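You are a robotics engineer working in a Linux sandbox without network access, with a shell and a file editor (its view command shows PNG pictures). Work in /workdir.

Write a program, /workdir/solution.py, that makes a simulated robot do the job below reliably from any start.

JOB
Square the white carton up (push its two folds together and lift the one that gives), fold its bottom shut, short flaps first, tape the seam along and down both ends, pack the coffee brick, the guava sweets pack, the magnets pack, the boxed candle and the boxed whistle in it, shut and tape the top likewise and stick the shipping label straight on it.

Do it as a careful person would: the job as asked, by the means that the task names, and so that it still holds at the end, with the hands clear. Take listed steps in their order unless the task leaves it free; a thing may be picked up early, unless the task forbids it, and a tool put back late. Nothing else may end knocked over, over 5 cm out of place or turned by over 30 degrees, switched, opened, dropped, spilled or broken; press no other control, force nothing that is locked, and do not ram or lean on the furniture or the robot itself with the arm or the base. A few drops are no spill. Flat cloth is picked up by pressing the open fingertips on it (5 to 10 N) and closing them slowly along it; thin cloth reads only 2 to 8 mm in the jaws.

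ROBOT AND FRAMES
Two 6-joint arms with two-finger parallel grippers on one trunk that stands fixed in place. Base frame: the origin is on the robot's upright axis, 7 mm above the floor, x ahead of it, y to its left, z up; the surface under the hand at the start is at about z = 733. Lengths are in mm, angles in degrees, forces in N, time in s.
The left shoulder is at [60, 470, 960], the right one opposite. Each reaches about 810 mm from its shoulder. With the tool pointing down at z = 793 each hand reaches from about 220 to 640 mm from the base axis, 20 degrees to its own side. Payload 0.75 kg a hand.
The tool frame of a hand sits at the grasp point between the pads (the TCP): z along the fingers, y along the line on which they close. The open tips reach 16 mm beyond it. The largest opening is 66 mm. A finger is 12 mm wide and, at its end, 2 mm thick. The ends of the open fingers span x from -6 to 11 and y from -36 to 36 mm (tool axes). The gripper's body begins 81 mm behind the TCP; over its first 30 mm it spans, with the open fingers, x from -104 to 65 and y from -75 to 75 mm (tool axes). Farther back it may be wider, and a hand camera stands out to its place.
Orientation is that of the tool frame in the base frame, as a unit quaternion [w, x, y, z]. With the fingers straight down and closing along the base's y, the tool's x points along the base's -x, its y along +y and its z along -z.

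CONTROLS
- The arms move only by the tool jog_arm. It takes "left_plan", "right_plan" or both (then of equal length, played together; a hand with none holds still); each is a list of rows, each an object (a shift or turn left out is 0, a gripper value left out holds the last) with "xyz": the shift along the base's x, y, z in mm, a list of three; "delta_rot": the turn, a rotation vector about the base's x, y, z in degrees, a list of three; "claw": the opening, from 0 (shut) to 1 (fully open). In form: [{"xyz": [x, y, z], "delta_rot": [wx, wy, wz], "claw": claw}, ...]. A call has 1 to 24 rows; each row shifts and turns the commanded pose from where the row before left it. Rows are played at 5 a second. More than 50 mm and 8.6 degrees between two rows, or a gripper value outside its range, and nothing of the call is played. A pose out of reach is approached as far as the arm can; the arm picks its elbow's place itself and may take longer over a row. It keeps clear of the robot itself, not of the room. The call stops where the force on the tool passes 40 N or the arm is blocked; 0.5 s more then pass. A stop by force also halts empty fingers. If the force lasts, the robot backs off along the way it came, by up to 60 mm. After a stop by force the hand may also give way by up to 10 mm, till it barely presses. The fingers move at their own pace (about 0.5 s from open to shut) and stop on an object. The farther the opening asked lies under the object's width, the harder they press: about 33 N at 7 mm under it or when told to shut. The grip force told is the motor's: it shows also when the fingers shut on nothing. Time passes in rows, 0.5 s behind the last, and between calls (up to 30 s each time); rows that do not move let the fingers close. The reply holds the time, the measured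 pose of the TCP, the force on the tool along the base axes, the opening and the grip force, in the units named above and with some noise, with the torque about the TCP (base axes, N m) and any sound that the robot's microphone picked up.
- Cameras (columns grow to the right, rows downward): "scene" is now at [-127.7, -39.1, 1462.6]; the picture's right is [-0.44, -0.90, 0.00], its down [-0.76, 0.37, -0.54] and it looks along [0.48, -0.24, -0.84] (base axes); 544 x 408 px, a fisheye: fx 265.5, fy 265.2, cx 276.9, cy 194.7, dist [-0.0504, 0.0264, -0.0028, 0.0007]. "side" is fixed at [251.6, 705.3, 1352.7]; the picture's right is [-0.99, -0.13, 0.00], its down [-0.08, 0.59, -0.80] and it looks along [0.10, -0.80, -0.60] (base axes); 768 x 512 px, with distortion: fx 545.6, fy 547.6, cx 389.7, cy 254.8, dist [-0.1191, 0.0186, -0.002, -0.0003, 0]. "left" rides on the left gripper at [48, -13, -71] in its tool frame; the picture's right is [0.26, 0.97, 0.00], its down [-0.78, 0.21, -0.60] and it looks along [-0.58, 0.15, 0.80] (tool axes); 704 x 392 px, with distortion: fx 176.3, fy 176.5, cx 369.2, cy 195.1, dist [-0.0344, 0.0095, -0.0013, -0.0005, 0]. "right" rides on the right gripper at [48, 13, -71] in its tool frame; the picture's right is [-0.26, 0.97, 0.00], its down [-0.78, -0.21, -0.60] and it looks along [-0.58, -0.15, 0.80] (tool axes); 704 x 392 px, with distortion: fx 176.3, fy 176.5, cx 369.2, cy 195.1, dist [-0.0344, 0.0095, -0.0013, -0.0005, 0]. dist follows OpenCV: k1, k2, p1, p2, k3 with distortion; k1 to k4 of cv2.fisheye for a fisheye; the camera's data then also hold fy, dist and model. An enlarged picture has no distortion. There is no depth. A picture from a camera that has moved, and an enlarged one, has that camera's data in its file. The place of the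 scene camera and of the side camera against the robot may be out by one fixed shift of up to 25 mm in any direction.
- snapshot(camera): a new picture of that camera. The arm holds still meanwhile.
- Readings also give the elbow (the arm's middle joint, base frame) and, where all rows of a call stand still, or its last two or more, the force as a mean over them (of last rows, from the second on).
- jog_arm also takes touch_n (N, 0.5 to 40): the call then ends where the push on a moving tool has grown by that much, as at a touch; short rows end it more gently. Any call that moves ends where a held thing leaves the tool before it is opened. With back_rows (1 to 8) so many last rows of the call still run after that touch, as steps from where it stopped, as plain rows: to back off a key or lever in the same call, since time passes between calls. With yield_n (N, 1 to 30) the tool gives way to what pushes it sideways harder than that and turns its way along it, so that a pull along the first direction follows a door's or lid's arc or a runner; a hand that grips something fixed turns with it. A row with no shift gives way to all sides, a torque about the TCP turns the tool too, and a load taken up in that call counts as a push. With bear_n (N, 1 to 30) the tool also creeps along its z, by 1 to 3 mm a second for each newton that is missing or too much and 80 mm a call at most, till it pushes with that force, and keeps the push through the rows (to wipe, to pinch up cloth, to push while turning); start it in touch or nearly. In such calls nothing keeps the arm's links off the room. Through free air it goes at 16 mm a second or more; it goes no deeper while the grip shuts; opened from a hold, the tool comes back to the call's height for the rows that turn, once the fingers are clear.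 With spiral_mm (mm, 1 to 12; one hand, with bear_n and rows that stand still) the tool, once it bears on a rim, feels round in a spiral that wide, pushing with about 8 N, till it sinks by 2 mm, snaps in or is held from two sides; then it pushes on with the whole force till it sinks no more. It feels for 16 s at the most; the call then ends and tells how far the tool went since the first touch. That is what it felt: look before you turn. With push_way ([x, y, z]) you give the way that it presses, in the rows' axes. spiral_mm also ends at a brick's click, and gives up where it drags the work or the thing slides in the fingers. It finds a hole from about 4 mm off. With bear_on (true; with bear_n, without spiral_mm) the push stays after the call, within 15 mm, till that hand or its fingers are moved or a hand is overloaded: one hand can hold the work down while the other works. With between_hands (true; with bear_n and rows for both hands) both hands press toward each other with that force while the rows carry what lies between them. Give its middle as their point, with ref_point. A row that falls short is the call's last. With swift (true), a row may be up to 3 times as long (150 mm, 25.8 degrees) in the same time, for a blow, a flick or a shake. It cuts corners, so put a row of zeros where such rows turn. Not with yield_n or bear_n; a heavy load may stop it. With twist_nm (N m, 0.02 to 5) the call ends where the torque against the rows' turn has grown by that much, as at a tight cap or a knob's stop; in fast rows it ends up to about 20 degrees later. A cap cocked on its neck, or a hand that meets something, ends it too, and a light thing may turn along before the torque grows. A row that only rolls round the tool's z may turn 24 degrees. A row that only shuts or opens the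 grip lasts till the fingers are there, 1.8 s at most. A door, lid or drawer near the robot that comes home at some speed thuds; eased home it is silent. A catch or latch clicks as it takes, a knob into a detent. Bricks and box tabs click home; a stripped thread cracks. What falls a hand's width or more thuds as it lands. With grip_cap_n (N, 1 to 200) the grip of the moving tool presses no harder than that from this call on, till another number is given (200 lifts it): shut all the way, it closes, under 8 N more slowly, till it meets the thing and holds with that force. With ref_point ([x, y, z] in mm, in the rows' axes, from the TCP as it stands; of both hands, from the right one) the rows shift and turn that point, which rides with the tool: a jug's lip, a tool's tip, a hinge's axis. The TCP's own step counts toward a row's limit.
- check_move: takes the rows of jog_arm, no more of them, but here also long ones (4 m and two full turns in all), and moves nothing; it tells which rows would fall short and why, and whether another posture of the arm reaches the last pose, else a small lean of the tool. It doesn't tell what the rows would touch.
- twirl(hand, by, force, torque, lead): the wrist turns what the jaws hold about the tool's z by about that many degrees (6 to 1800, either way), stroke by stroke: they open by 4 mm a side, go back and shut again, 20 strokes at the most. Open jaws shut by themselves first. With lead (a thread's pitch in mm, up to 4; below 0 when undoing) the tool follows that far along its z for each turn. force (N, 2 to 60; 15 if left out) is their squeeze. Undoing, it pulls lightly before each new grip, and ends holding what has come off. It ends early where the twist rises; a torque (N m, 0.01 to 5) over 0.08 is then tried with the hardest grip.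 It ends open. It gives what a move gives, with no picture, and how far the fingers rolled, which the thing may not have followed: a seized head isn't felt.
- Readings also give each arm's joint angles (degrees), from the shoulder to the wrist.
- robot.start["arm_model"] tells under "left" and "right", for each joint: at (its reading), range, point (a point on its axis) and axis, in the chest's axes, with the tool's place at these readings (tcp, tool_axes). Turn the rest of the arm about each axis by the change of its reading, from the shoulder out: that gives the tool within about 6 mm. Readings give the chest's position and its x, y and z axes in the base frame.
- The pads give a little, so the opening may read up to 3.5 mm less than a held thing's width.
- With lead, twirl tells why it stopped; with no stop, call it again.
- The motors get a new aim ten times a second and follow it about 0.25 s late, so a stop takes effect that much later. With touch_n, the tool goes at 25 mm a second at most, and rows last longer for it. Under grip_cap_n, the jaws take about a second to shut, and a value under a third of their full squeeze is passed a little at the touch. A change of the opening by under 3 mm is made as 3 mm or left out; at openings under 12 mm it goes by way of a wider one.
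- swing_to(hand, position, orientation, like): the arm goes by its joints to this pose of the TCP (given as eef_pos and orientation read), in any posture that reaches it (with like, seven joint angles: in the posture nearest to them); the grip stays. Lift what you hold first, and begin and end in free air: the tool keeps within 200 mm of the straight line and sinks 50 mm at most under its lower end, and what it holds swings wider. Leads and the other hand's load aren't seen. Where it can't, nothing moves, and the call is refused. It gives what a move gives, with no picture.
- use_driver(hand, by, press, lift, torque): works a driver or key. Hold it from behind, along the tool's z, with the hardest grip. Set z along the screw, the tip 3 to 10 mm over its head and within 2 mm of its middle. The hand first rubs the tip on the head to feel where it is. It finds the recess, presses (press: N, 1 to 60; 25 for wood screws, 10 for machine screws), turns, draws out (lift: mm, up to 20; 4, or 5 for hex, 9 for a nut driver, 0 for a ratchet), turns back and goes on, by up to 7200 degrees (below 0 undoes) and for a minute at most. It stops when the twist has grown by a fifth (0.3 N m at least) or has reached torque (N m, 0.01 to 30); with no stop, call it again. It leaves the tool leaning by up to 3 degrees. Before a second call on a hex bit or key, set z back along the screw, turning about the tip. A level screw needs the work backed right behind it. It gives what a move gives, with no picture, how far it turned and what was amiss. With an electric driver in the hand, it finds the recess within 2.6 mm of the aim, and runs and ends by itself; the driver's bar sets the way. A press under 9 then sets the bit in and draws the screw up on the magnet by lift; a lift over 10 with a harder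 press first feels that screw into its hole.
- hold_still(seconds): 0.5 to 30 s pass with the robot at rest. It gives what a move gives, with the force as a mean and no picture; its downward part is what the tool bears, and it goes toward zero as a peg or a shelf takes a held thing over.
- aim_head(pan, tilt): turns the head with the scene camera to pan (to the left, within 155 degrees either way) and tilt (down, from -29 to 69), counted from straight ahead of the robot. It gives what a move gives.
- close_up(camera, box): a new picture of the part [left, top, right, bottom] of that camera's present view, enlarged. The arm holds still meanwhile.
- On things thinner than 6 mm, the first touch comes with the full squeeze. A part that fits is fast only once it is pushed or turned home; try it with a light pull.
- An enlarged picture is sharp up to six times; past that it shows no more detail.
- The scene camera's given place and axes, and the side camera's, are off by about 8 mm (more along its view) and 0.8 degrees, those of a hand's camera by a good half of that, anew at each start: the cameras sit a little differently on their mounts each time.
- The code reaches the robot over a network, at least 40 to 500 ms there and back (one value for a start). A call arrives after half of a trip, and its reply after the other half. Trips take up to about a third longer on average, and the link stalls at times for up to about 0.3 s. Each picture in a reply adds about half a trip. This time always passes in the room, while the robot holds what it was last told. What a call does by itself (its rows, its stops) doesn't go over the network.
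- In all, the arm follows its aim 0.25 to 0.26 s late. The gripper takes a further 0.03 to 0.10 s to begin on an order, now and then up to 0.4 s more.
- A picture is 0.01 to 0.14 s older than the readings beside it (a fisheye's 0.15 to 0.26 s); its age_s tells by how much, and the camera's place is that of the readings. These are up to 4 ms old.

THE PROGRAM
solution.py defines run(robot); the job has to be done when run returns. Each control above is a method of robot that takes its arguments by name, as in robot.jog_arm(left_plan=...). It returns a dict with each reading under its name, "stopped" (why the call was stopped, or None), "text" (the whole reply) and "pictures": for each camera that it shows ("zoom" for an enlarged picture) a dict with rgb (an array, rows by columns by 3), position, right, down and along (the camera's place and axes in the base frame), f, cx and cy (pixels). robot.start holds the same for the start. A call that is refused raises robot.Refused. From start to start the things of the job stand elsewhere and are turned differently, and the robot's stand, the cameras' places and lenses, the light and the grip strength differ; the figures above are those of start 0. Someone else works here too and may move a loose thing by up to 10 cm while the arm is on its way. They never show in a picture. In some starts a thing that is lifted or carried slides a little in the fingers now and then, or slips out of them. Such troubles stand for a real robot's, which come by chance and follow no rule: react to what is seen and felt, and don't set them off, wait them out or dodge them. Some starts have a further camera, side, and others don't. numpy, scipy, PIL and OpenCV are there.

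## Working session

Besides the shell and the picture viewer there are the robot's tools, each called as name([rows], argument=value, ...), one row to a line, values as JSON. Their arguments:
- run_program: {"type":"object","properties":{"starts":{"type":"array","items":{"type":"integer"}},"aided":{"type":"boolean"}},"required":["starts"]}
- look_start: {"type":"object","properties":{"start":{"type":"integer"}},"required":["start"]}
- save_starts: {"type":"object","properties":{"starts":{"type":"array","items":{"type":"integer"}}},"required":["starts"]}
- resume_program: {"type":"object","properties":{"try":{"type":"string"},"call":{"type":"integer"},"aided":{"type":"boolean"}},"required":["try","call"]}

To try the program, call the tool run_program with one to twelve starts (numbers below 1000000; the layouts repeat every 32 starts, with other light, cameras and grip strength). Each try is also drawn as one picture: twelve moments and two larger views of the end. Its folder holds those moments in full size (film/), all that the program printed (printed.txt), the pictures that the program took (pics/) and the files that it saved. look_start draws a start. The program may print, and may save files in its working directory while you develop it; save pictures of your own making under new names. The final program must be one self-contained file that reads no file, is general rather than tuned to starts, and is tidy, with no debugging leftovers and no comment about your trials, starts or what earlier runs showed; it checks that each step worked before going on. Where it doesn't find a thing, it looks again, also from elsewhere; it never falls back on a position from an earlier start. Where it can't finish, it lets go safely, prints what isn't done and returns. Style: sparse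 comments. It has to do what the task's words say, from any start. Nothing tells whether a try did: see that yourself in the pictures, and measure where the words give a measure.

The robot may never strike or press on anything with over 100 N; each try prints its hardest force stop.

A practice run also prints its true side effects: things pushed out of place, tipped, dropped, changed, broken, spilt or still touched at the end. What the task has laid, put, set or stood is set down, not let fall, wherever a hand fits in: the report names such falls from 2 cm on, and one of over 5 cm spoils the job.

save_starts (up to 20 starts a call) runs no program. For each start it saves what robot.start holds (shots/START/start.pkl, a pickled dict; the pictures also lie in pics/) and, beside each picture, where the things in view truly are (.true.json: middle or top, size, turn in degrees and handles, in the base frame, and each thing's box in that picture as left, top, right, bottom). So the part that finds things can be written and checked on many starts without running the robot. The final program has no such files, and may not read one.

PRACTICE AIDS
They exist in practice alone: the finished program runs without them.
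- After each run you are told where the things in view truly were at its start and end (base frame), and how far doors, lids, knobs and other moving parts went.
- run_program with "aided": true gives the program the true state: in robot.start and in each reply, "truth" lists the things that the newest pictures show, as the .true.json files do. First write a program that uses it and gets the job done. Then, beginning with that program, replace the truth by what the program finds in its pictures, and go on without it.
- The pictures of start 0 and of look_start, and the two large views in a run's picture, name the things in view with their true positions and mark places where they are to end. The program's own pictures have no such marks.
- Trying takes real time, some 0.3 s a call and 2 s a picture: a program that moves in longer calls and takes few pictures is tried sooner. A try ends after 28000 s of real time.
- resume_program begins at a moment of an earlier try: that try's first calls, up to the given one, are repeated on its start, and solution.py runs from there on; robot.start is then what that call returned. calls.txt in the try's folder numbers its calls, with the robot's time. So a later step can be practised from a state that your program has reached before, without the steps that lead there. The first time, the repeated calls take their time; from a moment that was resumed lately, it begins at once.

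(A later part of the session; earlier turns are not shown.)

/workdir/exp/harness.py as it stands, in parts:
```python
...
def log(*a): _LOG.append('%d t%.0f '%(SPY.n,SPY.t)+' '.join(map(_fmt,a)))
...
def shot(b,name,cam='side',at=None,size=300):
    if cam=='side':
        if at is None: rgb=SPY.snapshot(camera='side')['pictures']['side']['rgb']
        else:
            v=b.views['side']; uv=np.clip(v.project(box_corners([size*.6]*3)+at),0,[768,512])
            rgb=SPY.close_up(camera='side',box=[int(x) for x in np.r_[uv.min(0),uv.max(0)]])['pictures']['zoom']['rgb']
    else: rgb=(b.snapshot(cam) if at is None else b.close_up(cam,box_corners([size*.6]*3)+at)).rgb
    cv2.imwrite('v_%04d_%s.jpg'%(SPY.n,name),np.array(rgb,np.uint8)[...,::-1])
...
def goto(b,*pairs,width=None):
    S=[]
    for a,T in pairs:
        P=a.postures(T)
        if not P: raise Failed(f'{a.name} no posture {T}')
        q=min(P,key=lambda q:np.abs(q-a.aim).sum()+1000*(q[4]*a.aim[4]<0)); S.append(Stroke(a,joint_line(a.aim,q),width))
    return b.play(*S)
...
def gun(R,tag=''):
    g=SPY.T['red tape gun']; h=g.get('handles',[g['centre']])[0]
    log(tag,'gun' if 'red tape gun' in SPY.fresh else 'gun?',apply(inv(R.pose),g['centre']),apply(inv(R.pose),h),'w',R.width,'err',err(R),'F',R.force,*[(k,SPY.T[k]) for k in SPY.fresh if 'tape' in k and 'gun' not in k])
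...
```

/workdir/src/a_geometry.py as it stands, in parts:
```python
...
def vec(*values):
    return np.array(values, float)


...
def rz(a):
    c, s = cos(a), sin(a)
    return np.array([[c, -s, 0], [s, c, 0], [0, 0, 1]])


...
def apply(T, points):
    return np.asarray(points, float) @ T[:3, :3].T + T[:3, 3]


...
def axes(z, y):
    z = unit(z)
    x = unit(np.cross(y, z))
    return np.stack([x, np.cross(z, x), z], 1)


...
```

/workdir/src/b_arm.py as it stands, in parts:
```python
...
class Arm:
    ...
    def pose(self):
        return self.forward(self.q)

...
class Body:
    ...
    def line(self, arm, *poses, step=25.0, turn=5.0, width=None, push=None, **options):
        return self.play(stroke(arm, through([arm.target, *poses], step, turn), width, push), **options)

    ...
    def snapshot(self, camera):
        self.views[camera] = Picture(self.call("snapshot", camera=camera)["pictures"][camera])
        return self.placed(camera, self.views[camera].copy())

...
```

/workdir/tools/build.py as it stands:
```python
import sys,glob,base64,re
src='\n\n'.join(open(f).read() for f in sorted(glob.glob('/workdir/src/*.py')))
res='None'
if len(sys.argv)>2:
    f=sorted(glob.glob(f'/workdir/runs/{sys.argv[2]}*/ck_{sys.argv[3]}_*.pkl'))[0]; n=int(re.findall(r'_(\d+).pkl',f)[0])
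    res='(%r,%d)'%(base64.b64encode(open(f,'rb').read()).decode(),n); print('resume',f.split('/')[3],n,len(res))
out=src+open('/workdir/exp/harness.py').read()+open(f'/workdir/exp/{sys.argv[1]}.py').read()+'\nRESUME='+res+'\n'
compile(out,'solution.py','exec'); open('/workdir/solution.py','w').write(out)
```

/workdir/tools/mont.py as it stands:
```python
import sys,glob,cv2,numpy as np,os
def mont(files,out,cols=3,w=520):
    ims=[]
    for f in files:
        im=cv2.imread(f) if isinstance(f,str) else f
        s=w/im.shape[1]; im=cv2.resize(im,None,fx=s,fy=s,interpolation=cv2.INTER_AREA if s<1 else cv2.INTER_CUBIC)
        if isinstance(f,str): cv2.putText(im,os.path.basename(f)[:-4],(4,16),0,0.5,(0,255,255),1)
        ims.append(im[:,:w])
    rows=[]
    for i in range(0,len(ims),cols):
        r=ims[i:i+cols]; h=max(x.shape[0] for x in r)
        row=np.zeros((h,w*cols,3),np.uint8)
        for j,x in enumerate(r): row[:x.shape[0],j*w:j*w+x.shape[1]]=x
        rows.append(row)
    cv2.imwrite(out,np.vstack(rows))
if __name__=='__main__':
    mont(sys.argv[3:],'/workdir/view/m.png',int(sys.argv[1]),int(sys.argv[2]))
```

```bash
cd /workdir && cat src/d_calib.py tools/truth.py && ls runs shots | head -80 && cat runs/020_start1/log.txt | cut -c1-250 && python3 -c "
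import json
for t in json.load(open('shots/0/pics/000_scene.true.json')): print(t)
" 2>&1 | cut -c1-400
```

```text
# ---------------------------------------------------------------- calibration on the table's grain

PARKED = vec(-5, -22, 104, 0, 98, 0)
SURVEY = [(30, 5, 110, 0, 60, 160), (52, 10, 115, -59, 41, 73), (18, 35, 66, 48, 100, 88), (12, 10, 120, 50, 72, -10),
          (0, 24, 80, 26, 100, -101), (61, 6, 119, -70, 61, -108)]
TIP_CORNERS = np.array([[x, y, TIP] for y in (-33.0, 33.0) for x in (8.2, -1.5)])


def grain(picture, plan):
    """The table's grain seen from above, and where it shows."""
    view = picture.sample(plan.points)
    h, s, v = hsv(blur(view, 2))
    uv = picture.project(plan.points)
    a, b = np.gradient(uv, axis=0), np.gradient(uv, axis=1)
    sharp = np.abs(a[..., 0] * b[..., 1] - a[..., 1] * b[..., 0]) > 0.15 * plan.cell**2
    wood = (h >= 7) & (h <= 21) & (s > 55) & (s < 200) & (v > 45) & sharp
    wood = cv2.erode(wood.astype(np.float32), np.ones((7, 7)))
    light = np.log(view.astype(np.float32).sum(2) + 10)
    detail = blur(light, 0.8) - blur(light * wood, 3.5) / (blur(wood, 3.5) + 1e-4)
    return np.tanh(detail / 0.05) * wood, wood


def match_grain(picture, plan, reference, half, search, least):
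    """Pairs of table points: where a patch lies by this picture, and where by the reference."""
    detail, wood = grain(picture, plan)
    cover = cv2.blur(wood, (2 * half + 1, 2 * half + 1))
    padded = np.pad(reference, search)
    pairs = []
    for i, j in itertools.product(*[range(half, n - half, 11) for n in wood.shape]):
        if cover[i, j] < 0.7:
            continue
        window = padded[i - half:i + half + 1 + 2 * search, j - half:j + half + 1 + 2 * search]
        score = cv2.matchTemplate(window, detail[i - half:i + half + 1, j - half:j + half + 1], cv2.TM_CCORR_NORMED)
        _, top, _, (c, r) = cv2.minMaxLoc(score)
        if least < top < 0.999 and 0 < min(r, c) and max(r, c) < 2 * search:
            dr, dc = peak(*score[r - 1:r + 2, c]), peak(*score[r, c - 1:c + 2])
            pairs.append([plan.point(i, j), plan.point(i + r + dr - search, j + c + dc - search)])
    return np.array(pairs).reshape(-1, 2, 3)


def peak(before, top, after):
    return (before - after) / (2 * (before + after - 2 * top) - 1e-9)


def register(picture, plan, reference):
    """Pixels of a hand's picture with their table points in the reference, or None."""
    start, x = picture.pose, np.zeros(6)
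    for half, search, least, slack, trust in ((20, 46, 0.35, 5, 3), (16, 8, 0.4, 2.5, 10), (14, 3, 0.5, 2, 100)):
        pairs = match_grain(picture, plan, reference, half, search, least)
        if len(pairs) < 20:
            return None
        model = cv2.estimateAffine2D if search > 20 else cv2.findHomography
        good = model(pairs[:, 0, :2].copy(), pairs[:, 1, :2].copy(), method=cv2.RANSAC, ransacReprojThreshold=slack)[1]
        pairs = pairs[good[:, 0] > 0]
        if len(pairs) < 12:
            return None
        pixels, points = picture.project(pairs[:, 0]), pairs[:, 1]
        x = least_squares(lambda x: np.r_[(picture.project(points, nudged(start, x)) - pixels).ravel(),
                                          x * [1, 1, 1, 3, 3, 3] / trust], x, loss="soft_l1").x
        picture.pose = nudged(start, x)
    return (pixels, points) if len(pairs) >= 45 else None


def find_tips(pictures, tool_in_camera):
    """The corners of the open fingertips, which stay dark in all of a hand's pictures."""
    light = np.max([p.rgb.max(2) for p in pictures], 0)
    light = cv2.resize(light, None, fx=4, fy=4, interpolation=cv2.INTER_CUBIC)
    nominal = pictures[0].project(TIP_CORNERS, inv(tool_in_camera))
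    u, v = np.int32(4 * nominal.mean(0))
    near = light[max(v - 150, 0):v + 150, max(u - 400, 0):u + 400]
    _, labels, stats, _ = cv2.connectedComponentsWithStats(np.uint8(light < np.percentile(near, [5, 60]) @ [0.6, 0.4]))
    rows, columns = np.nonzero((labels > 0) & (stats[labels, cv2.CC_STAT_AREA] > 30000))
    dark = (np.c_[columns, rows] - 1.5) / 4
    corners = []
    for corner, guess in zip(TIP_CORNERS, nominal):
        sx, sy = np.sign(corner[:2])
        edges = [-sx * X, vec(0.35 * sx, 0.4 * sy * (sx > 0), -1)]
        ends = pictures[0].project(corner + np.array(edges), inv(tool_in_camera))
        outward = -unit(unit(ends[0] - guess) + unit(ends[1] - guess))
        close = dark[norm(dark - guess, axis=1) < 35]
        if len(close) < 100:
            return None
        corners.append(close[np.argsort(close @ outward)[-4:]].mean(0) + 0.5 * outward)
    return np.array(corners)


def solve_calibration(body, scene, plan, sightings, tips):
    """Fits the head camera's place, the table's height and each arm's joint and camera errors."""
    spread = np.r_[[20] * 3, [1] * 3, 30, np.tile([1, 0.7, 0.7, 2, 1.5, 2, 4, 4, 4, 0.35, 0.35, 0.35], 2)]
    sightings = [(arm, picture, pixels[::len(pixels) // 45], scene.project(points[::len(pixels) // 45]))
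                 for arm, picture, pixels, points in sightings]

    def misses(x):
        own = {arm: x[7 + 12 * k:19 + 12 * k] for k, arm in enumerate(body.arms)}
        mount = {arm: nudged(body.on_tool[arm.name], own[arm][6:]) for arm in body.arms}
        out = []
        for arm, picture, pixels, in_scene in sightings:
            points = scene.on_level(in_scene, plan.z + x[6], nudged(scene.read_pose, x[:6]))
            camera = arm.forward(picture.read_q + own[arm][:6]) @ mount[arm]
            out.append(0.5 * (picture.project(points, camera) - pixels).ravel())
        for arm, corners in tips.items():
            if corners is not None:
                out.append(2 * (body.views[arm.name].project(TIP_CORNERS, mount[arm]) - corners).ravel())
        return out

    x = np.zeros(31)
    for loss in ("soft_l1", "cauchy"):
        x = least_squares(lambda x: np.concatenate(misses(x) + [x / spread]), x, loss=loss, f_scale=2, x_scale=spread).x
    body.head_error = x[:6]
    for k, arm in enumerate(body.arms):
        arm.aim = arm.aim - arm.error + x[7 + 12 * k:13 + 12 * k]
        arm.error, arm.mount = x[7 + 12 * k:13 + 12 * k], x[13 + 12 * k:19 + 12 * k]
    return plan.z + x[6], [2 * m.std() for m in misses(x)]


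def joint_line(q0, q1, step=5.0):
    weights = vec(1.3, 1.3, 1.2, 0.8, 0.8, 0.7)
    n = int(norm((q1 - q0) * weights) / step) + 1
    return [q0 + (q1 - q0) * (i + 1) / n for i in range(n)]


def calibrate(body):
    """Returns the table's height and the head's enlarged views of the table."""
    body.play(*[stroke(a, between(a.target, pose([*a.target[:2, 3], 1070], DOWN)), OPENING) for a in body.arms])
    body.play(*[Stroke(a, joint_line(a.aim, PARKED)) for a in body.arms])
    body.call("aim_head", pan=0, tilt=55)
    body.call("hold_still", seconds=0.6)
    body.snapshot("scene")
    plan = Plan(741.0)
    scenes = [body.close_up("scene", box_corners([560, 400, 0]) + [480, y, plan.z]) for y in (330, -50, -430)]
    details, woods = zip(*[grain(p, plan) for p in scenes])
    reference = sum(details) / np.maximum(sum(woods), 1)
    pictures, sightings = {a: [] for a in body.arms}, []
    for q in SURVEY:
        body.play(*[Stroke(a, joint_line(a.aim, vec(*q)) + [vec(*q)] * 2) for a in body.arms])
        for arm in body.arms:
            picture = body.snapshot(arm.name)
            pictures[arm].append(picture)
            found = register(picture, plan, reference)
            if found:
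                sightings.append((arm, picture, *found))
    body.play(*[Stroke(a, joint_line(a.aim, PARKED)) for a in body.arms])
    if min(sum(s[0] is a for s in sightings) for a in body.arms) < 3:
        raise Failed("the hands' cameras could not be matched to the table")
    tips = {a: find_tips(pictures[a], inv(body.on_tool[a.name])) for a in body.arms}
    table, misses = solve_calibration(body, scenes[1], plan, sightings, tips)
    log("calib", table, [len(s[2]) for s in sightings], np.array(misses), body.head_error, body.left.error, body.right.error)
    return table, [body.placed("scene", p) for p in scenes]
import json,glob,pickle
def truth(s):
    T={}
    for f in glob.glob(f'/workdir/shots/{s}/pics/*.true.json'):
        for t in json.load(open(f))['things']: T[t['name']]=t
    return T
def start(s): return pickle.load(open(f'/workdir/shots/{s}/start.pkl','rb'))
runs:
003_start0
004_start0
005_start1
006_start1
006_start25
006_start3
007_start1
007_start3
008_start25
009_start4
010_start4
011_start1
011_start12
012_start4
013_start4
014_start1
015_start1
016_start1
017_start1
018_start1
019_start1
020_start1

shots:
0
1
10
11
12
13
14
15
16
17
18
19
2
20
21
22
23
24
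25
26
27
28
29
3
30
31
4
5
6
7
8
9
54 t101 free W28/152.0 B[0 -0? 0 0?] T[0 -0 0 0?] at [436.0, 2.0, 745.0] y-100.0 t0 [ 1.7 -1.3  3. ] [ 0.  -0.4  0.5] [-5.4  4.1  1.7] [ 4.9  1.  -4.5]
56 t106 straddle W28/152.0 B[0 0 0? 0] T[0 -0 0? 0] at [436.0, 2.0, 745.0] y-100.0 t0 [ 1.9 -1.4  2.9] [-0.6  0.6  0.8] [-6.3  3.5  2.6] [-2.9 -1.1  3.7]
56 t106 [  3.9  36.8 129.4 100.1  73.4 -75.9]
57 t110 square W92/87.8 B[0 0 0? 0] T[0 -0 0? 0] at [436.0, -2.0, 745.0] y-101.0 t0 [ 1.5 -1.6  6.7] [ 0.8 -1.2  0.1] [-1.9  1.9  9.6] [-5.4 -4.7  1.5]
58 t111 press W93/87.1 B[0 0 0? 0] T[0 -0 0? 0] at [437.0, -2.0, 745.0] y-101.0 t0 [ 1.6 -1.7  6.6] [ 1.2  0.4 -1. ] [-0.3  0.5  9.3] [-2.6 -3.5 12.7]
60 t113 left off W93/87.0 B[0 0 0? 0] T[0 -0 0? 0] at [437.0, -2.0, 745.0] y-101.0 t0 [-2.6  1.9 -3.6] [ 1.   0.5 -0.9] [ 6.1 -2.7 -3.3] [-2.5 -3.4 11.7]
61 t114 CHECKPOINT hold real 23
62 t117 [  17.3   34.6  118.1   86.3   69.9 -151. ]
64 t119 fold 45 W93/87.0 B[47 0 0 -0] T[0? -0 0? 0] at [437.0, -2.0, 745.0] y-101.0 t0 [-2.6  1.1 -2.9] [ 1.   0.5 -0.9] [ 0.8  1.7 -5.4] [-2.5 -3.  12.3]
67 t121 back W93/87.0 B[21 0 0 -0] T[0? -0 0? 0] at [437.0, -2.0, 745.0] y-101.0 t0 [ 0.1 -0.6  0.7] [ 1.   0.5 -0.9] [-3.7  0.7  2.8] [-1.9 -2.6 11.5]
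69 t125 fold 90 W93/87.1 B[68 0 0 -2] T[0? -0 0? 0] at [453.0, -7.0, 745.0] y-110.0 t0 [-2.4 -0.5 -2.8] [ 2.9 -0.9 -0.9] [-6.4  6.   2.6] [-0.7 -4.3 11.6]
72 t129 back W93/87.0 B[33 0 0 -1] T[0? -0 0? 0] at [454.0, -7.0, 745.0] y-111.0 t0 [ 0.4 -1.4  1. ] [ 2.8 -0.8 -0.9] [-5.2  0.6  2.6] [-1.  -2.1 11.5]
72 t129 
 line 690, in main|b.play(stroke(L,[fl(t) for t in np.linspace(0,a,a//6)]),learn=False); b.snapshot('scene'); rep('fold %d'%a); s|
 line 269, in stroke|return Stroke(arm, arm.track(poses), width, push)|
 line 257, in __init__|raise Failed(f"the {arm.name} arm does not reach")|<run_path>.Failed: the left arm does not reach
72 t129 END real 45
time_s
things
```

View /workdir/start0/pics/000_side.png

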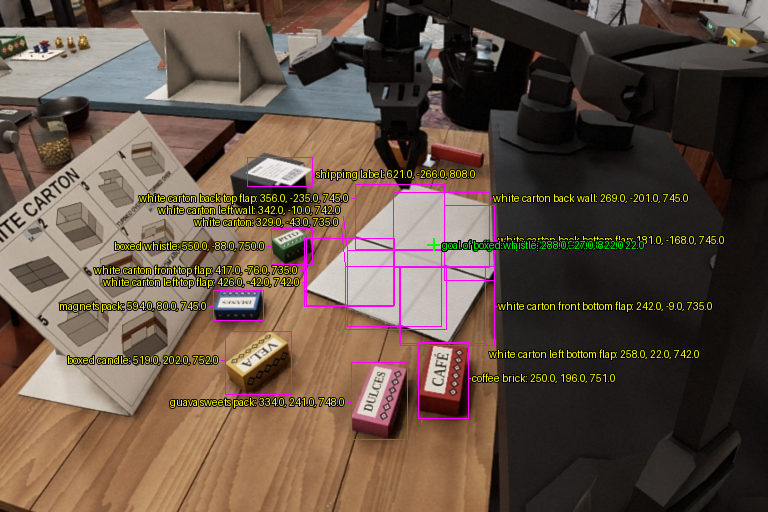

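View /workdir/view/m.png

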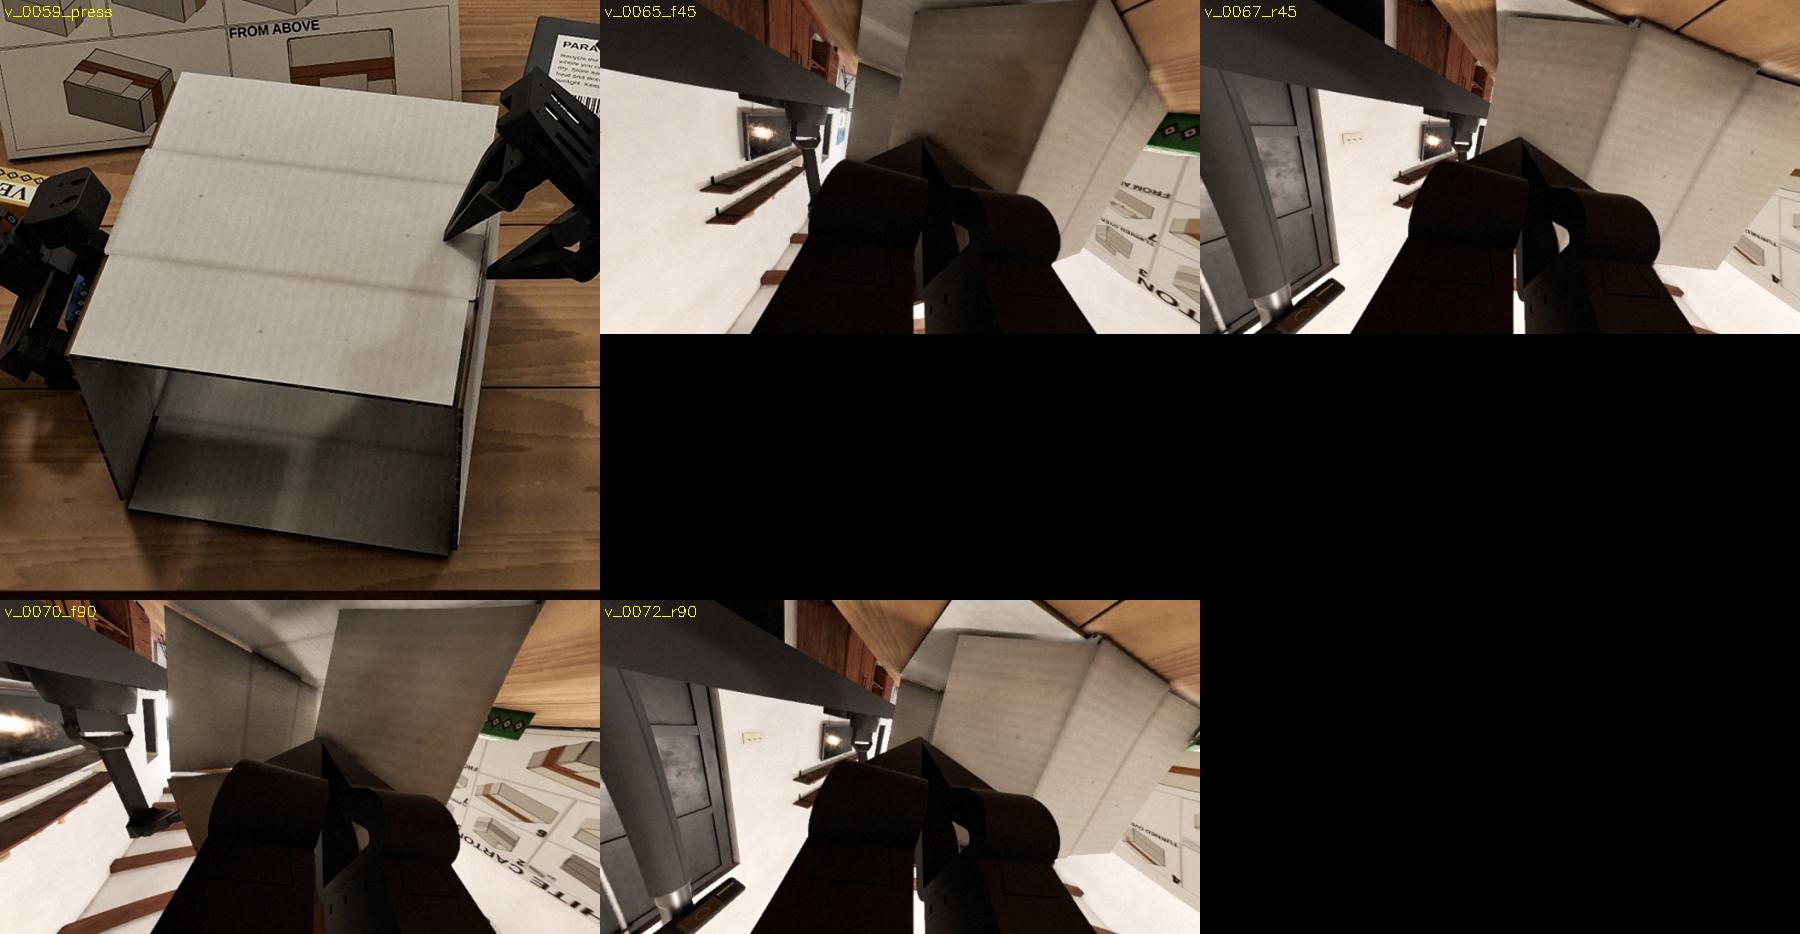

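```bash
cd /workdir && ls -t view | head -50; python3 -c "
import json
for t in json.load(open('shots/1/pics/000_scene.true.json'))['things']: print(t)
" 2>&1 | cut -c1-420; cat exp/e8.py
```

```text
m.png
cal.pkl
reg.pkl
{'name': 'white carton', 'centre': [433.0, -7.0, 745.0], 'size': [240.0, 101.0, 4.0], 'yaw': -100.0, 'tilt': 0, 'foot_top_z': [743.0, 746.0]}
{'name': 'coffee brick', 'centre': [365.0, 309.0, 761.0], 'size': [100.0, 55.0, 36.0], 'yaw': -56.0, 'tilt': 0, 'foot_top_z': [743.0, 779.0], 'box': [198, 280, 232, 308]}
{'name': 'white carton inside', 'top': [389.0, 1.0, 831.0], 'size': [228.0, 158.0], 'yaw': -100.0}
{'name': 'guava sweets pack', 'centre': [524.0, 325.0, 758.0], 'size': [100.0, 50.0, 30.0], 'yaw': 149.0, 'tilt': 0, 'foot_top_z': [743.0, 773.0], 'box': [209, 248, 237, 275]}
{'name': 'magnets pack', 'centre': [521.0, 165.0, 755.0], 'size': [70.0, 50.0, 24.0], 'yaw': 177.0, 'tilt': 0, 'foot_top_z': [743.0, 767.0], 'box': [255, 258, 273, 278]}
{'name': 'boxed candle', 'centre': [633.0, 269.0, 762.0], 'size': [85.0, 40.0, 38.0], 'yaw': 73.0, 'tilt': 0, 'foot_top_z': [743.0, 781.0], 'box': [233, 234, 256, 253]}
{'name': 'boxed whistle', 'centre': [641.0, 83.0, 760.0], 'size': [60.0, 45.0, 34.0], 'yaw': -138.0, 'tilt': 0, 'foot_top_z': [743.0, 777.0], 'box': [282, 238, 299, 257]}
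{'name': 'shipping label', 'centre': [708.0, -240.0, 818.0], 'size': [76.0, 114.0, 0.0], 'yaw': -105.0, 'tilt': 0, 'foot_top_z': [817.0, 819.0]}
{'name': 'white carton back bottom flap', 'centre': [311.0, -158.0, 754.0], 'handles': [[271.0, -191.0, 754.0]], 'moves': 'turns', 'axis': [-0.17, -0.99, 0.0], 'pivot': [354.0, -165.0, 754.0], 'now': 0.0, 'shut_open': [90.0, 0.0], 'box': [311, 301, 391, 349]}
{'name': 'white carton left bottom flap', 'centre': [350.0, 43.0, 752.0], 'handles': [[311.0, 22.0, 752.0]], 'moves': 'turns', 'axis': [-0.17, -0.99, 0.03], 'pivot': [392.0, 36.0, 752.0], 'now': 0.0, 'shut_open': [90.0, 0.0], 'box': [262, 294, 318, 328]}
{'name': 'white carton right bottom flap', 'centre': [309.0, -193.0, 748.0], 'handles': [[280.0, -161.0, 747.0]], 'moves': 'turns', 'axis': [0.17, 0.99, -0.03], 'pivot': [352.0, -201.0, 748.0], 'now': -0.0, 'shut_open': [90.0, 0.0]}
{'name': 'white carton left wall', 'centre': [438.0, 28.0, 752.0], 'moves': 'turns', 'axis': [-0.99, 0.17, 0.0], 'pivot': [424.0, -56.0, 753.0], 'now': 2.0, 'shut_open': [90.0, 0.0], 'box': [270, 274, 325, 307]}
{'name': 'white carton front bottom flap', 'centre': [340.0, 9.0, 745.0], 'handles': [[312.0, 54.0, 745.0]], 'moves': 'turns', 'axis': [0.17, 0.99, 0.0], 'pivot': [383.0, 2.0, 745.0], 'now': 0.0, 'shut_open': [90.0, 0.0], 'box': [262, 307, 335, 335]}
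{'name': 'white carton back wall', 'centre': [404.0, -174.0, 754.0], 'moves': 'turns', 'axis': [-0.99, 0.17, 0.0], 'pivot': [384.0, -292.0, 753.0], 'now': 178.0, 'shut_open': [90.0, 0.0], 'box': [317, 278, 393, 327]}
{'name': 'white carton right wall', 'centre': [398.0, -209.0, 748.0], 'moves': 'turns', 'axis': [-0.99, 0.17, 0.0], 'pivot': [412.0, -125.0, 746.0], 'now': 2.0, 'shut_open': [90.0, 0.0]}
{'name': 'white carton left top flap', 'centre': [527.0, 13.0, 752.0], 'handles': [[561.0, 7.0, 752.0]], 'moves': 'turns', 'axis': [0.17, 0.99, -0.03], 'pivot': [485.0, 20.0, 752.0], 'now': 0.0, 'shut_open': [90.0, 0.0], 'box': [281, 259, 329, 286]}
def main(robot,st):
    b,table=st or begin(robot)
    L,R=b.arms
    b.snapshot('scene')
    g=SPY.T['red tape gun']; G=pose([*g['centre'][:2],table],rz(g['yaw'])); log(g)
    W=pose([*SPY.T['left wall']['centre'][:2],table+24],rz(SPY.T['white carton']['yaw']+90))
    grasp=pose([-44,-17,15],ry(-5)@DOWN)@pose([-3.5,0,-6.6])
    goto(b,(R,shifted(G@grasp,90*Z)),width=50); b.line(R,G@grasp,step=15); b.settle(R)
    log(R.q); b.grip(R,0,grip_cap_n=15); R.load=(4,apply(inv(grasp),[20,-5,25]))
    b.line(R,nudged(G@grasp,vec(0,0,190,0,-25,0)),step=15); b.grip(R,0,grip_cap_n=200); b.snapshot('scene'); gun(R)
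    grasp=pose([-44,-17,15],ry(-36)@DOWN)@pose([-3.5,0,-6.6])
    ROLLER=vec(141,-52,29)
    def at(x,z,lean): return W@pose([x,0,z],axes(-Y,X)@rz(-lean))@pose(-ROLLER)@grasp
    goto(b,(R,at(20,70,-11)),(L,W@pose([-20,78,80],rx(-35)@rz(-90)@DOWN)))
    b.play(stroke(R,between(R.target,at(20,20,-11),10)),stroke(L,between(L.target,shifted(L.target,-80*Z),10)))
    b.play(stroke(L,[L.target],push=pushing(-8*Z))); b.snapshot('left'); log(err(L),L.force)
    checkpoint('above',(b,table,grasp,W))
    for lean,d in((-11,12),(-45,10),(15,12)):
        b.line(R,at(20,25,lean)); b.line(R,at(20,-d,lean),step=5,learn=False); SPY.hold_still(seconds=1); b.snapshot('scene'); gun(R,'press%d'%lean)
        b.line(R,at(-30,-d,lean),step=4,learn=False); gun(R,'drag'); shot(b,'drag%d'%lean,'left',apply(W,[-20,0,0]),70)
        b.line(R,at(-30,20,lean),step=6,learn=False); gun(R,'up'); shot(b,'up%d'%lean,'left',apply(W,[-20,0,0]),70)
```

```bash
cd /workdir && ls runs/003_start0 runs/003_start0/pics runs/004_start0/pics | head -80; cat exp/e1.py | head -40
```

```text
runs/003_start0:
calls.txt
film
film.png
pics
printed.txt
solution.py

runs/003_start0/pics:
000_left.json
000_left.png
000_right.json
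000_right.png
000_scene.json
000_scene.png
000_side.json
000_side.png
001_zoom.json
001_zoom.png
002_zoom.json
002_zoom.png
003_zoom.json
003_zoom.png
006_scene.json
006_scene.png
007_zoom.json
007_zoom.png
008_right.json
008_right.png
009_side.json
009_side.png

runs/004_start0/pics:
000_left.json
000_left.png
000_right.json
000_right.png
000_scene.json
000_scene.png
000_side.json
000_side.png
004_scene.json
004_scene.png
005_zoom.json
005_zoom.png
007_side.json
007_side.png
008_zoom.json
008_zoom.png
010_scene.json
010_scene.png
011_zoom.json
011_zoom.png
012_right.json
012_right.png
013_zoom.json
013_zoom.png
015_right.json
015_right.png
016_zoom.json
016_zoom.png
019_right.json
019_right.png
020_zoom.json
020_zoom.png
022_right.json
022_right.png
023_zoom.json
023_zoom.png
025_right.json
025_right.png
026_zoom.json
026_zoom.png
029_left.json
029_left.png
030_zoom.json
030_zoom.png
def run(robot):
    s=robot.start
    P=np.array(s['right_eef_pos']); R=Rq(s['right_orientation'])
    def rep(r,tag):
        p=np.array(r['right_eef_pos']); Q=Rq(r['right_orientation']); pf,Rf=fk('right',r['right_joint angles'])
        print(tag,r['time_s'],'err',p-P,rv(Q@R.T),'F',r['right_force'],'fk',pf-p,rv(Rf@Q.T),r['stopped'],len(r.get('truth',[])))
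    def go(p,Q=None,**k):
        nonlocal P,R
        d=np.array(p)-P; w=np.zeros(3) if Q is None else rv(Q@R.T)
        n=int(max(np.linalg.norm(d)/30,np.linalg.norm(w)/8))+1
        r=robot.jog_arm(right_plan=[{'xyz':list(d/n),'delta_rot':list(w/n)}]*n,**k)
        P=np.array(p,float); R=R if Q is None else Q
        rep(r,str(p)); return r
    def zoom(cam,X,k):
        p=robot.snapshot(camera=cam)['pictures'][cam]
        u,v=proj(p,X)[0]; H,W=p['rgb'].shape[:2]
        w,h=W/k/2,H/k/2
        u=np.clip(u,w,W-w); v=np.clip(v,h,H-h)
        robot.close_up(camera=cam,box=[int(u-w),int(v-h),int(u+w),int(v+h)])
    t0=time.time()
    robot.jog_arm(left_plan=[{'xyz':[0,30,0]}]*8)
    for i in range(3): go(P)
    for i in range(10): go(P+A(0,0,-2))
    for i in range(10): go(P+A(0,0,2))
    for i in range(6): go(P+A(0,-2,0))
    for i in range(6): go(P+A(0,2,0))
    for p in ([400,-200,1000],[300,-300,900],[450,0,900],[450,-100,900]):
        go(p,D); rep(robot.hold_still(seconds=1),'still');rep(robot.hold_still(seconds=3),'still')
    print('real',time.time()-t0)
    go([450,-100,790])
    r=go([450,-100,730],touch_n=8); print(r['text'])
    go(P); go(P+A(0,0,-3)); go(P+A(0,0,-3)); go(P+A(0,0,-3)); r=go(P+A(0,0,-3))
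    print([(t['name'],t.get('now')) for t in r['truth']])
    go(P+A(0,0,50)); go(P+A(0,0,100))
    sc=s['pictures']['side']; print(sc['position'])
    c=A(420,-180,1000); v=sc['position']-c; v/=np.linalg.norm(v)
    z=A(1,0,0); z=z-v*(z@v); z/=np.linalg.norm(z)
    Q=np.stack([np.cross(-v,z),-v,z],1)
    r=go(c+z*60,Q); zoom('side',c,3)
    Q=np.stack([-v,np.cross(z,-v),z],1)
```

```bash
cd /workdir && python3 tools/mont.py 3 640 runs/003_start0/pics/00[1237]_zoom.png runs/004_start0/pics/0{05,11}_zoom.png; ls runs/005_start1/pics | head -30
```

```text
000_left.json
000_left.png
000_right.json
000_right.png
000_scene.json
000_scene.png
000_side.json
000_side.png
071_side.json
071_side.png
072_zoom.json
072_zoom.png
074_side.json
074_side.png
075_zoom.json
075_zoom.png
077_side.json
077_side.png
078_zoom.json
078_zoom.png
```

View /workdir/view/m.png

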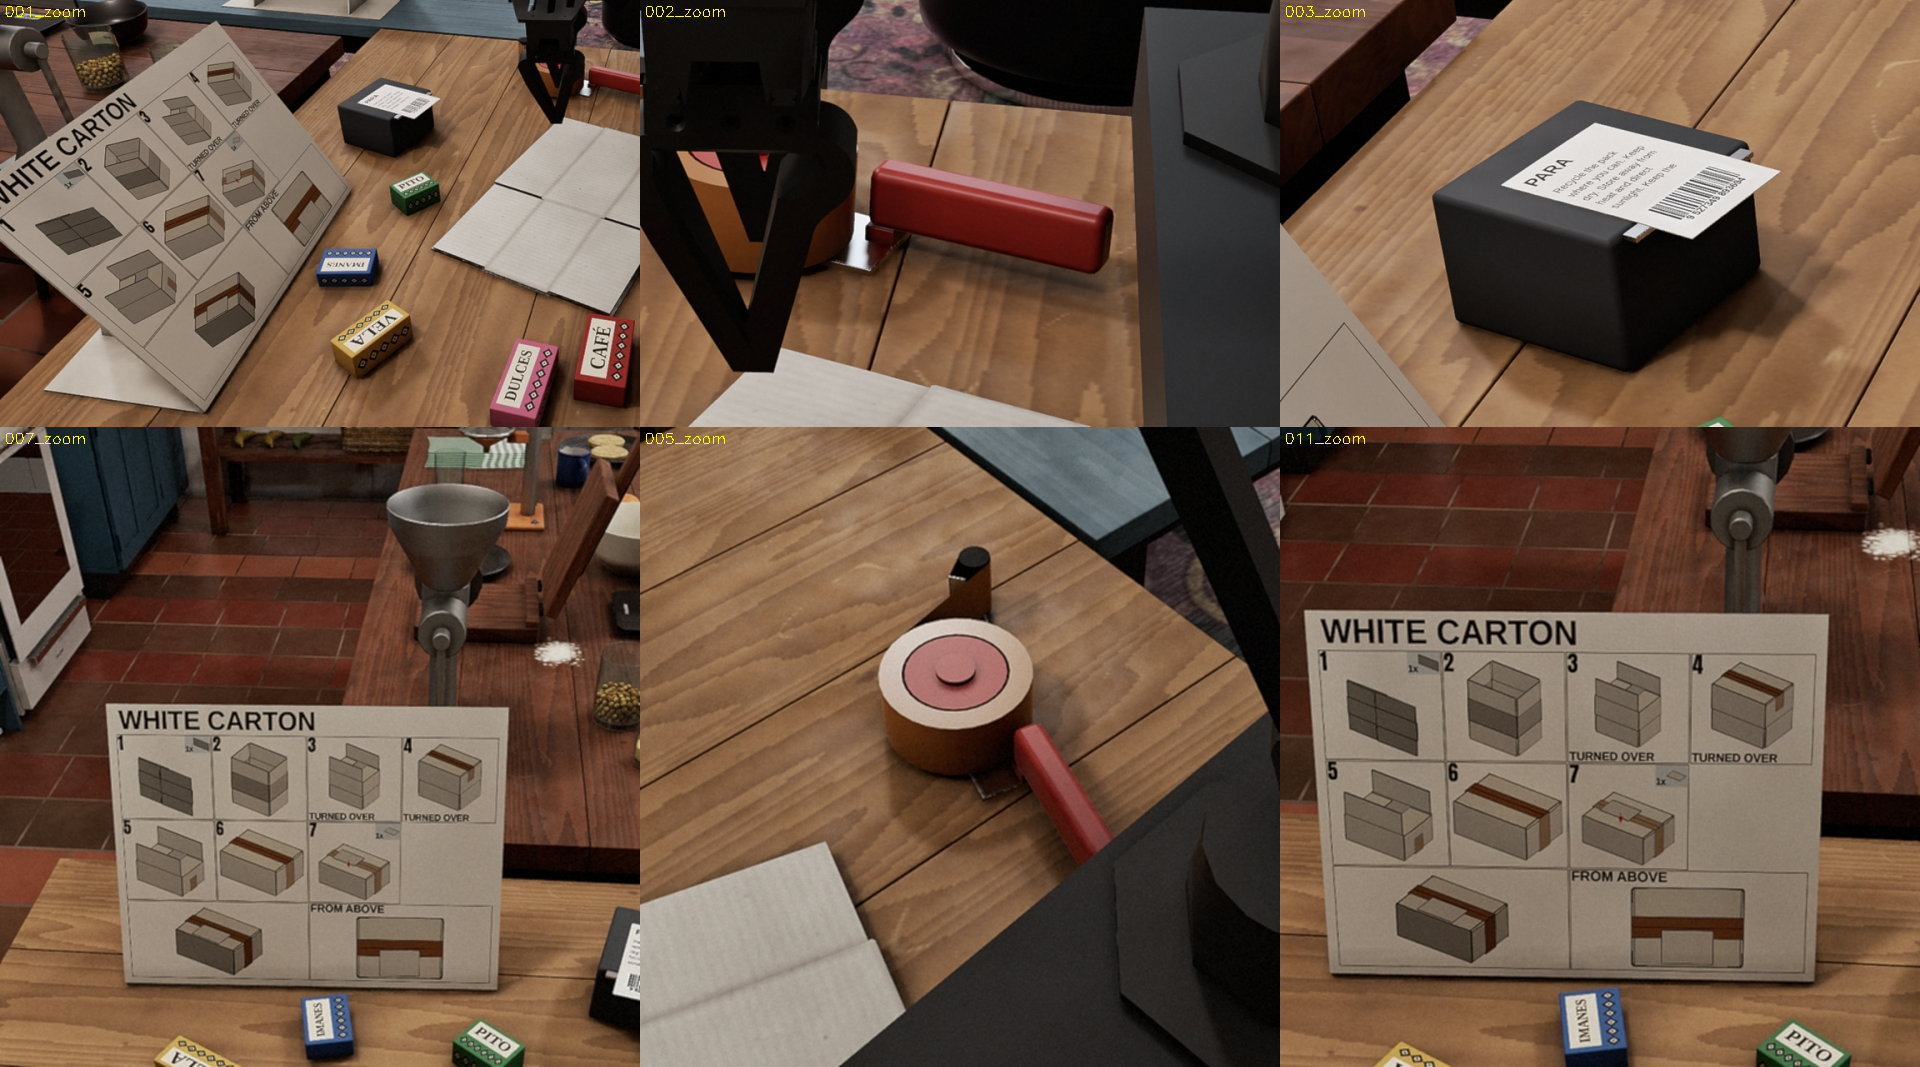

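```bash
cd /workdir && cut -c1-250 runs/016_start1/log.txt; cut -c1-250 runs/015_start1/log.txt | tail -12
```

```text
42 t80 down W2/178.0 B[0 -0 0? 0?] T[0 -0 - 0?] at [433.0, -7.0, 745.0] y-100.0 t0 [-1.   0.1 -0.8] [0.8 0.4 0.2] [-6.2  2.5  3.4] [1.2 0.  2.2]
43 t82 touch W2/178.0 B[0 -0 0? 0?] T[0 -0 - 0?] at [433.0, -7.0, 745.0] y-100.0 t0 [ 3.6  1.6 -1.2] [-0.6 -7.3  0.9] [-5.8  2.9  2.2] [-5.2 -9.8 11.3]
44 t84 8 W2/178.0 B[0 -0 0? 0?] T[0 -0 - 0?] at [434.0, -4.0, 745.0] y-100.0 t0 [ 3.4  1.6 -1.3] [-4.9 -0.6 -0.6] [-5.7  3.3  2.4] [ 3.7  0.3 -4.1]
45 t86 14 W2/178.0 B[0 -0 0? 0?] T[0 -0 - 0?] at [434.0, -4.0, 745.0] y-100.0 t0 [ 3.5  1.6 -1.3] [-5.  -1.4 -0.5] [-5.4  3.1  2. ] [2.8 0.7 0.6]
46 t87 22 W2/178.0 B[0 -0 0? 0?] T[0 -0 - 0?] at [434.0, -4.0, 745.0] y-100.0 t0 [ 3.5  1.6 -1.3] [-6.4 -0.7 -1.8] [-5.3  3.7  1.8] [1.7 1.2 2.1]
47 t89 35 W2/178.0 B[0 -0 0? 0?] T[0 -0 -0 0?] at [434.0, -4.0, 745.0] y-100.0 t0 [ 3.5  1.6 -1.3] [-6.6  0.3 -1.9] [-6.1  4.3  1.8] [ 5.  -1.  -5.1]
48 t91 50 W2/178.0 B[0 -0 0? 0?] T[0 -0 -0 0?] at [434.0, -4.0, 745.0] y-100.0 t0 [ 3.5  1.6 -1.3] [-5.3 -0.8 -0.7] [-5.6  3.4  1.3] [-0.6  0.  -5.3]
49 t93 65 W2/178.0 B[0 -0 -0 0?] T[0 -0? -0 0?] at [434.0, -4.0, 745.0] y-100.0 t0 [ 3.5  1.6 -1.3] [-5.3 -1.3 -1. ] [-5.9  4.   2.1] [-0.5 -1.  -5.2]
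50 t95 left up W2/178.0 B[0 -0 -0? 0] T[0 -0 -0? 0?] at [433.0, -6.0, 745.0] y-100.0 t0 [ 0.8  1.7 -0.8] [-5.2 -1.3 -1. ] [-1.6 -0.4  1.4] [-0.8 -1.2 -4.1]
51 t97 90 W2/178.0 B[0 -0? -0 0] T[0 -0? 0 0?] at [433.0, -6.0, 745.0] y-100.0 t0 [ 0.5  1.1 -1.6] [-5.3 -0.2  1.2] [-5.6  1.7  2.9] [-4.2 -1.9  2.9]
53 t98 CHECKPOINT sq real 31
55 t101 released W2/178.0 B[0 -0 -0 0?] T[0 -0? 0 0?] at [433.0, -6.0, 745.0] y-100.0 t0 [ 0.6  1.1 -1.6] [-5.1 -1.5 -0.1] [-5.3  1.7  2.9] [ 4.7  0.9 -4.3]
56 t110 later W2/178.0 B[0 -0 -0 0?] T[0 -0? 0 0?] at [433.0, -6.0, 745.0] y-100.0 t0 [ 0.6  1.1 -1.6] [-5.1 -1.5 -0.1] [-5.3  1.7  2.9] [ 4.7  0.9 -4.3]
58 t114 105 W2/178.0 B[0 -0? -0? 0] T[0 -0? 0 0] at [433.0, -6.0, 745.0] y-100.0 t0 [-0.2  0.7  0. ] [-2.   1.  -0.6] [-5.5  1.5  3.2] [-2.9 -2.2  3.3]
60 t116 released W2/178.0 B[0 -0 -0? 0] T[0 -0? 0? 0] at [433.0, -6.0, 745.0] y-100.0 t0 [-0.1  0.7  0. ] [-3.2  1.3 -2.7] [-5.2  0.6  3.3] [ 4.3  2.4 -5.3]
61 t125 later W2/178.0 B[0 -0 -0? 0] T[0 -0? 0? 0] at [433.0, -6.0, 745.0] y-100.0 t0 [-0.1  0.7  0. ] [-3.2  1.3 -2.7] [-5.2  0.6  3.3] [ 4.3  2.4 -5.3]
63 t128 120 W2?/178.0 B[0 -0? -0 0] T[0 -0? 0 0] at [433.0, -6.0, 745.0] y-100.0 t0 [-0.2  0.2 -0. ] [ 0.3 -0.5  2.4] [ 2.3 -1.4 -2.8] [-3.2 -3.4  2.8]
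65 t131 released W2/178.0 B[0? -0 -0? 0] T[0 -0 0? 0] at [433.0, -6.0, 745.0] y-100.0 t0 [-0.2  0.2 -0. ] [ 0.2 -0.6 -0.9] [ 3.1 -1.3 -2.3] [ 4.6  1.6 -4.2]
66 t139 later W2/178.0 B[0? -0 -0? 0] T[0 -0 0? 0] at [433.0, -6.0, 745.0] y-100.0 t0 [-0.2  0.2 -0. ] [ 0.2 -0.6 -0.9] [ 3.1 -1.3 -2.3] [ 4.6  1.6 -4.2]
68 t143 135 W2?/178.0 B[0 -0? -0 0] T[0 -0? 0 0] at [433.0, -6.0, 745.0] y-100.0 t0 [-1.6  0.1 -1.7] [ 0.1 -0.   4.1] [ 4.2 -1.9 -4.8] [-3.5 -3.3  3.5]
70 t146 released W2/178.0 B[0? -0 -0? 0] T[0 -0 0? 0] at [433.0, -6.0, 745.0] y-100.0 t0 [-1.6  0.2 -1.7] [-0.7  0.4  0.5] [ 4.2 -2.2 -4.6] [ 4.1  2.3 -5. ]
71 t155 later W2/178.0 B[0? -0 -0? 0] T[0 -0 0? 0] at [433.0, -6.0, 745.0] y-100.0 t0 [-1.6  0.2 -1.7] [-0.7  0.4  0.5] [ 4.2 -2.2 -4.6] [ 4.1  2.3 -5. ]
72 t155 END real 72
42 t80  gun [-44.3  18.8  18.4] [ 32.5   2.1 -35.6] w 21.80 err [ 0.7  2.   0.2 -0.   0.1  0.3] F [ 2.3  0.2 -9.7]
47 t91 [-0.3 -0.9  2.1 -0.2  0.  -0.2] [-4.6  5.2 14.7]
48 t92 CHECKPOINT above real 30
52 t97 press-11 gun [-42.8  17.3  20.7] [ 35.    0.7 -30.8] w 21.80 err [-0.3  2.6 14.1  1.2 -0.8 -0. ] F [-0.7 -0.4  4.4]
53 t100 drag gun [-43.7  17.3  20.1] [ 35.4  -0.2 -30.6] w 21.80 err [ 3.4  0.2 14.2  1.  -1.6 -0.1] F [5.2 5.3 2. ]
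55 t102 up gun [-43.3  16.7  20.8] [ 35.4  -0.2 -30.2] w 21.80 err [ 0.5 -0.5 -9.1 -0.7  0.7 -0.1] F [ 0.2  0.7 -8.2]
56 t102 
 line 678, in main|b.line(R,at(20,25,lean)); b.line(R,at(20,-d,lean),step=5,learn=False); SPY.hold_still(seconds=1); b.snapshot('|
 line 334, in line|return self.play(stroke(arm, through([arm.target, *poses], step, turn), width, push), **options)|
 line 269, in stroke|return Stroke(arm, arm.track(poses), width, push)|
 line 257, in __init__|raise Failed(f"the {arm.name} arm does not reach")|<run_path>.Failed: the right arm does not reach
56 t102 END real 48
```

```bash
cd /workdir && cat > exp/e11.py <<'EOF'
def main(robot,st):
    b,table,grasp,W=st
    L,R=b.arms
    b.snapshot('scene')
    ROLLER=vec(141,-52,29)
    def at(x,z,lean): return W@pose([x,0,z],axes(-Y,X)@rz(-lean))@pose(-ROLLER)@grasp
    for lean,d in((-40,12),(-62,12)):
        goto(b,(R,at(40,80,lean))); log(R.q); b.line(R,at(40,25,lean)); b.line(R,at(40,-d,lean),step=5,learn=False); SPY.hold_still(seconds=1); b.snapshot('scene'); gun(R,'press%d'%lean)
        shot(b,'press%d'%lean,'side',apply(W,[-20,0,40]),260)
        b.line(R,at(-30,-d,lean),step=4,learn=False); gun(R,'drag'); shot(b,'drag%d'%lean,'left',apply(W,[0,0,0]),120)
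        b.line(R,at(-30,30,lean),step=6,learn=False); gun(R,'up'); shot(b,'up%d'%lean,'left',apply(W,[0,0,0]),120)
EOF
python3 tools/build.py e11 015 above
```

```text
resume 015_start1 48 27783
```

resume_program(try="015_start1", call=48, aided=true)

```text
start 1: the program ran to its end; ended at 97 s after 2 calls; force stops 0; side effects: order carton left is still touched; order carton left bottom is still touched; order gun is still touched; picture: runs/021_start1/film.png
truly, at the start (base frame, mm): white carton middle [433.0, -7.0, 745.0], turned -100.0 degrees; coffee brick middle [365.0, 309.0, 761.0], turned -56.0 degrees; white carton inside top [389.0, 1.0, 831.0], turned -100.0 degrees; guava sweets pack middle [524.0, 325.0, 758.0], turned 149.0 degrees; magnets pack middle [521.0, 165.0, 755.0], turned 177.0 degrees; boxed candle middle [633.0, 269.0, 762.0], turned 73.0 degrees; boxed whistle middle [641.0, 83.0, 760.0], turned -138.0 degrees; shipping label middle [708.0, -240.0, 818.0], turned -105.0 degrees; white carton back bottom flap middle [311.0, -158.0, 754.0], turned to 0.0 degrees (shut 90.0, open 0.0); white carton left bottom flap middle [350.0, 43.0, 752.0], turned to 0.0 degrees (shut 90.0, open 0.0); white carton right bottom flap middle [309.0, -193.0, 748.0], turned to -0.0 degrees (shut 90.0, open 0.0); white carton left wall middle [438.0, 28.0, 752.0], turned to 2.0 degrees (shut 90.0, open 0.0); white carton front bottom flap middle [340.0, 9.0, 745.0], turned to 0.0 degrees (shut 90.0, open 0.0); white carton back wall middle [404.0, -174.0, 754.0], turned to 178.0 degrees (shut 90.0, open 0.0); white carton right wall middle [398.0, -209.0, 748.0], turned to 2.0 degrees (shut 90.0, open 0.0); white carton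 left top flap middle [527.0, 13.0, 752.0], turned to 0.0 degrees (shut 90.0, open 0.0)
truly, at the end (base frame, mm): white carton middle [433.0, -7.0, 745.0], turned -100.0 degrees; coffee brick middle [365.0, 309.0, 761.0], turned -56.0 degrees; white carton inside top [389.0, 0.0, 831.0], turned -100.0 degrees; guava sweets pack middle [524.0, 325.0, 758.0], turned 149.0 degrees; magnets pack middle [521.0, 165.0, 755.0], turned 177.0 degrees; boxed candle middle [633.0, 269.0, 762.0], turned 73.0 degrees; boxed whistle middle [641.0, 83.0, 760.0], turned -138.0 degrees; shipping label middle [708.0, -240.0, 818.0], turned -105.0 degrees; red tape gun middle [429.0, 30.0, 971.0], turned -16.0 degrees; white carton left wall middle [439.0, 27.0, 751.0], turned to 2.0 degrees (shut 90.0, open 0.0); white carton left bottom flap middle [350.0, 43.0, 751.0], turned to 0.2 degrees (shut 90.0, open 0.0); white carton left top flap middle [528.0, 12.0, 751.0], turned to 0.0 degrees (shut 90.0, open 0.0); white carton front bottom flap middle [340.0, 9.0, 745.0], turned to 0.0 degrees (shut 90.0, open 0.0); white carton front top flap middle [525.0, -23.0, 745.0], turned to 0.0 degrees (shut 90.0, open 0.0); white carton back wall middle [404.0, -175.0, 755.0], turned to 178.0 degrees (shut 90.0, open 0.0); white carton back bottom flap middle [312.0, -159.0, 755.0], turned to 0.0 degrees (shut 90.0, open 0.0)
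truly, parts that move: white carton back bottom flap turns from 90 (shut) to 0 (open) degrees: 0 at the start, 0 to 0 on the way, 0 at the end; white carton left bottom flap turns from 90 (shut) to 0 (open) degrees: 0 at the start, 0 to 0.2 on the way, 0.2 at the end; white carton right bottom flap turns from 90 (shut) to 0 (open) degrees: -0 at the start, -0 to -0 on the way, -0 at the end; white carton left wall turns from 90 (shut) to 0 (open) degrees: 2 at the start, 2 to 2 on the way, 2 at the end; white carton front bottom flap turns from 90 (shut) to 0 (open) degrees: 0 at the start, 0 to 0 on the way, 0 at the end; white carton back wall turns from 90 (shut) to 0 (open) degrees: 178 at the start, 178 to 178 on the way, 178 at the end; white carton right wall turns from 90 (shut) to 0 (open) degrees: 2 at the start, 2 to 2 on the way, 2 at the end; white carton left top flap turns from 90 (shut) to 0 (open) degrees: 0 at the start, 0 to 0 on the way, 0 at the end
<run_path>.Failed: the right arm does not reach
```

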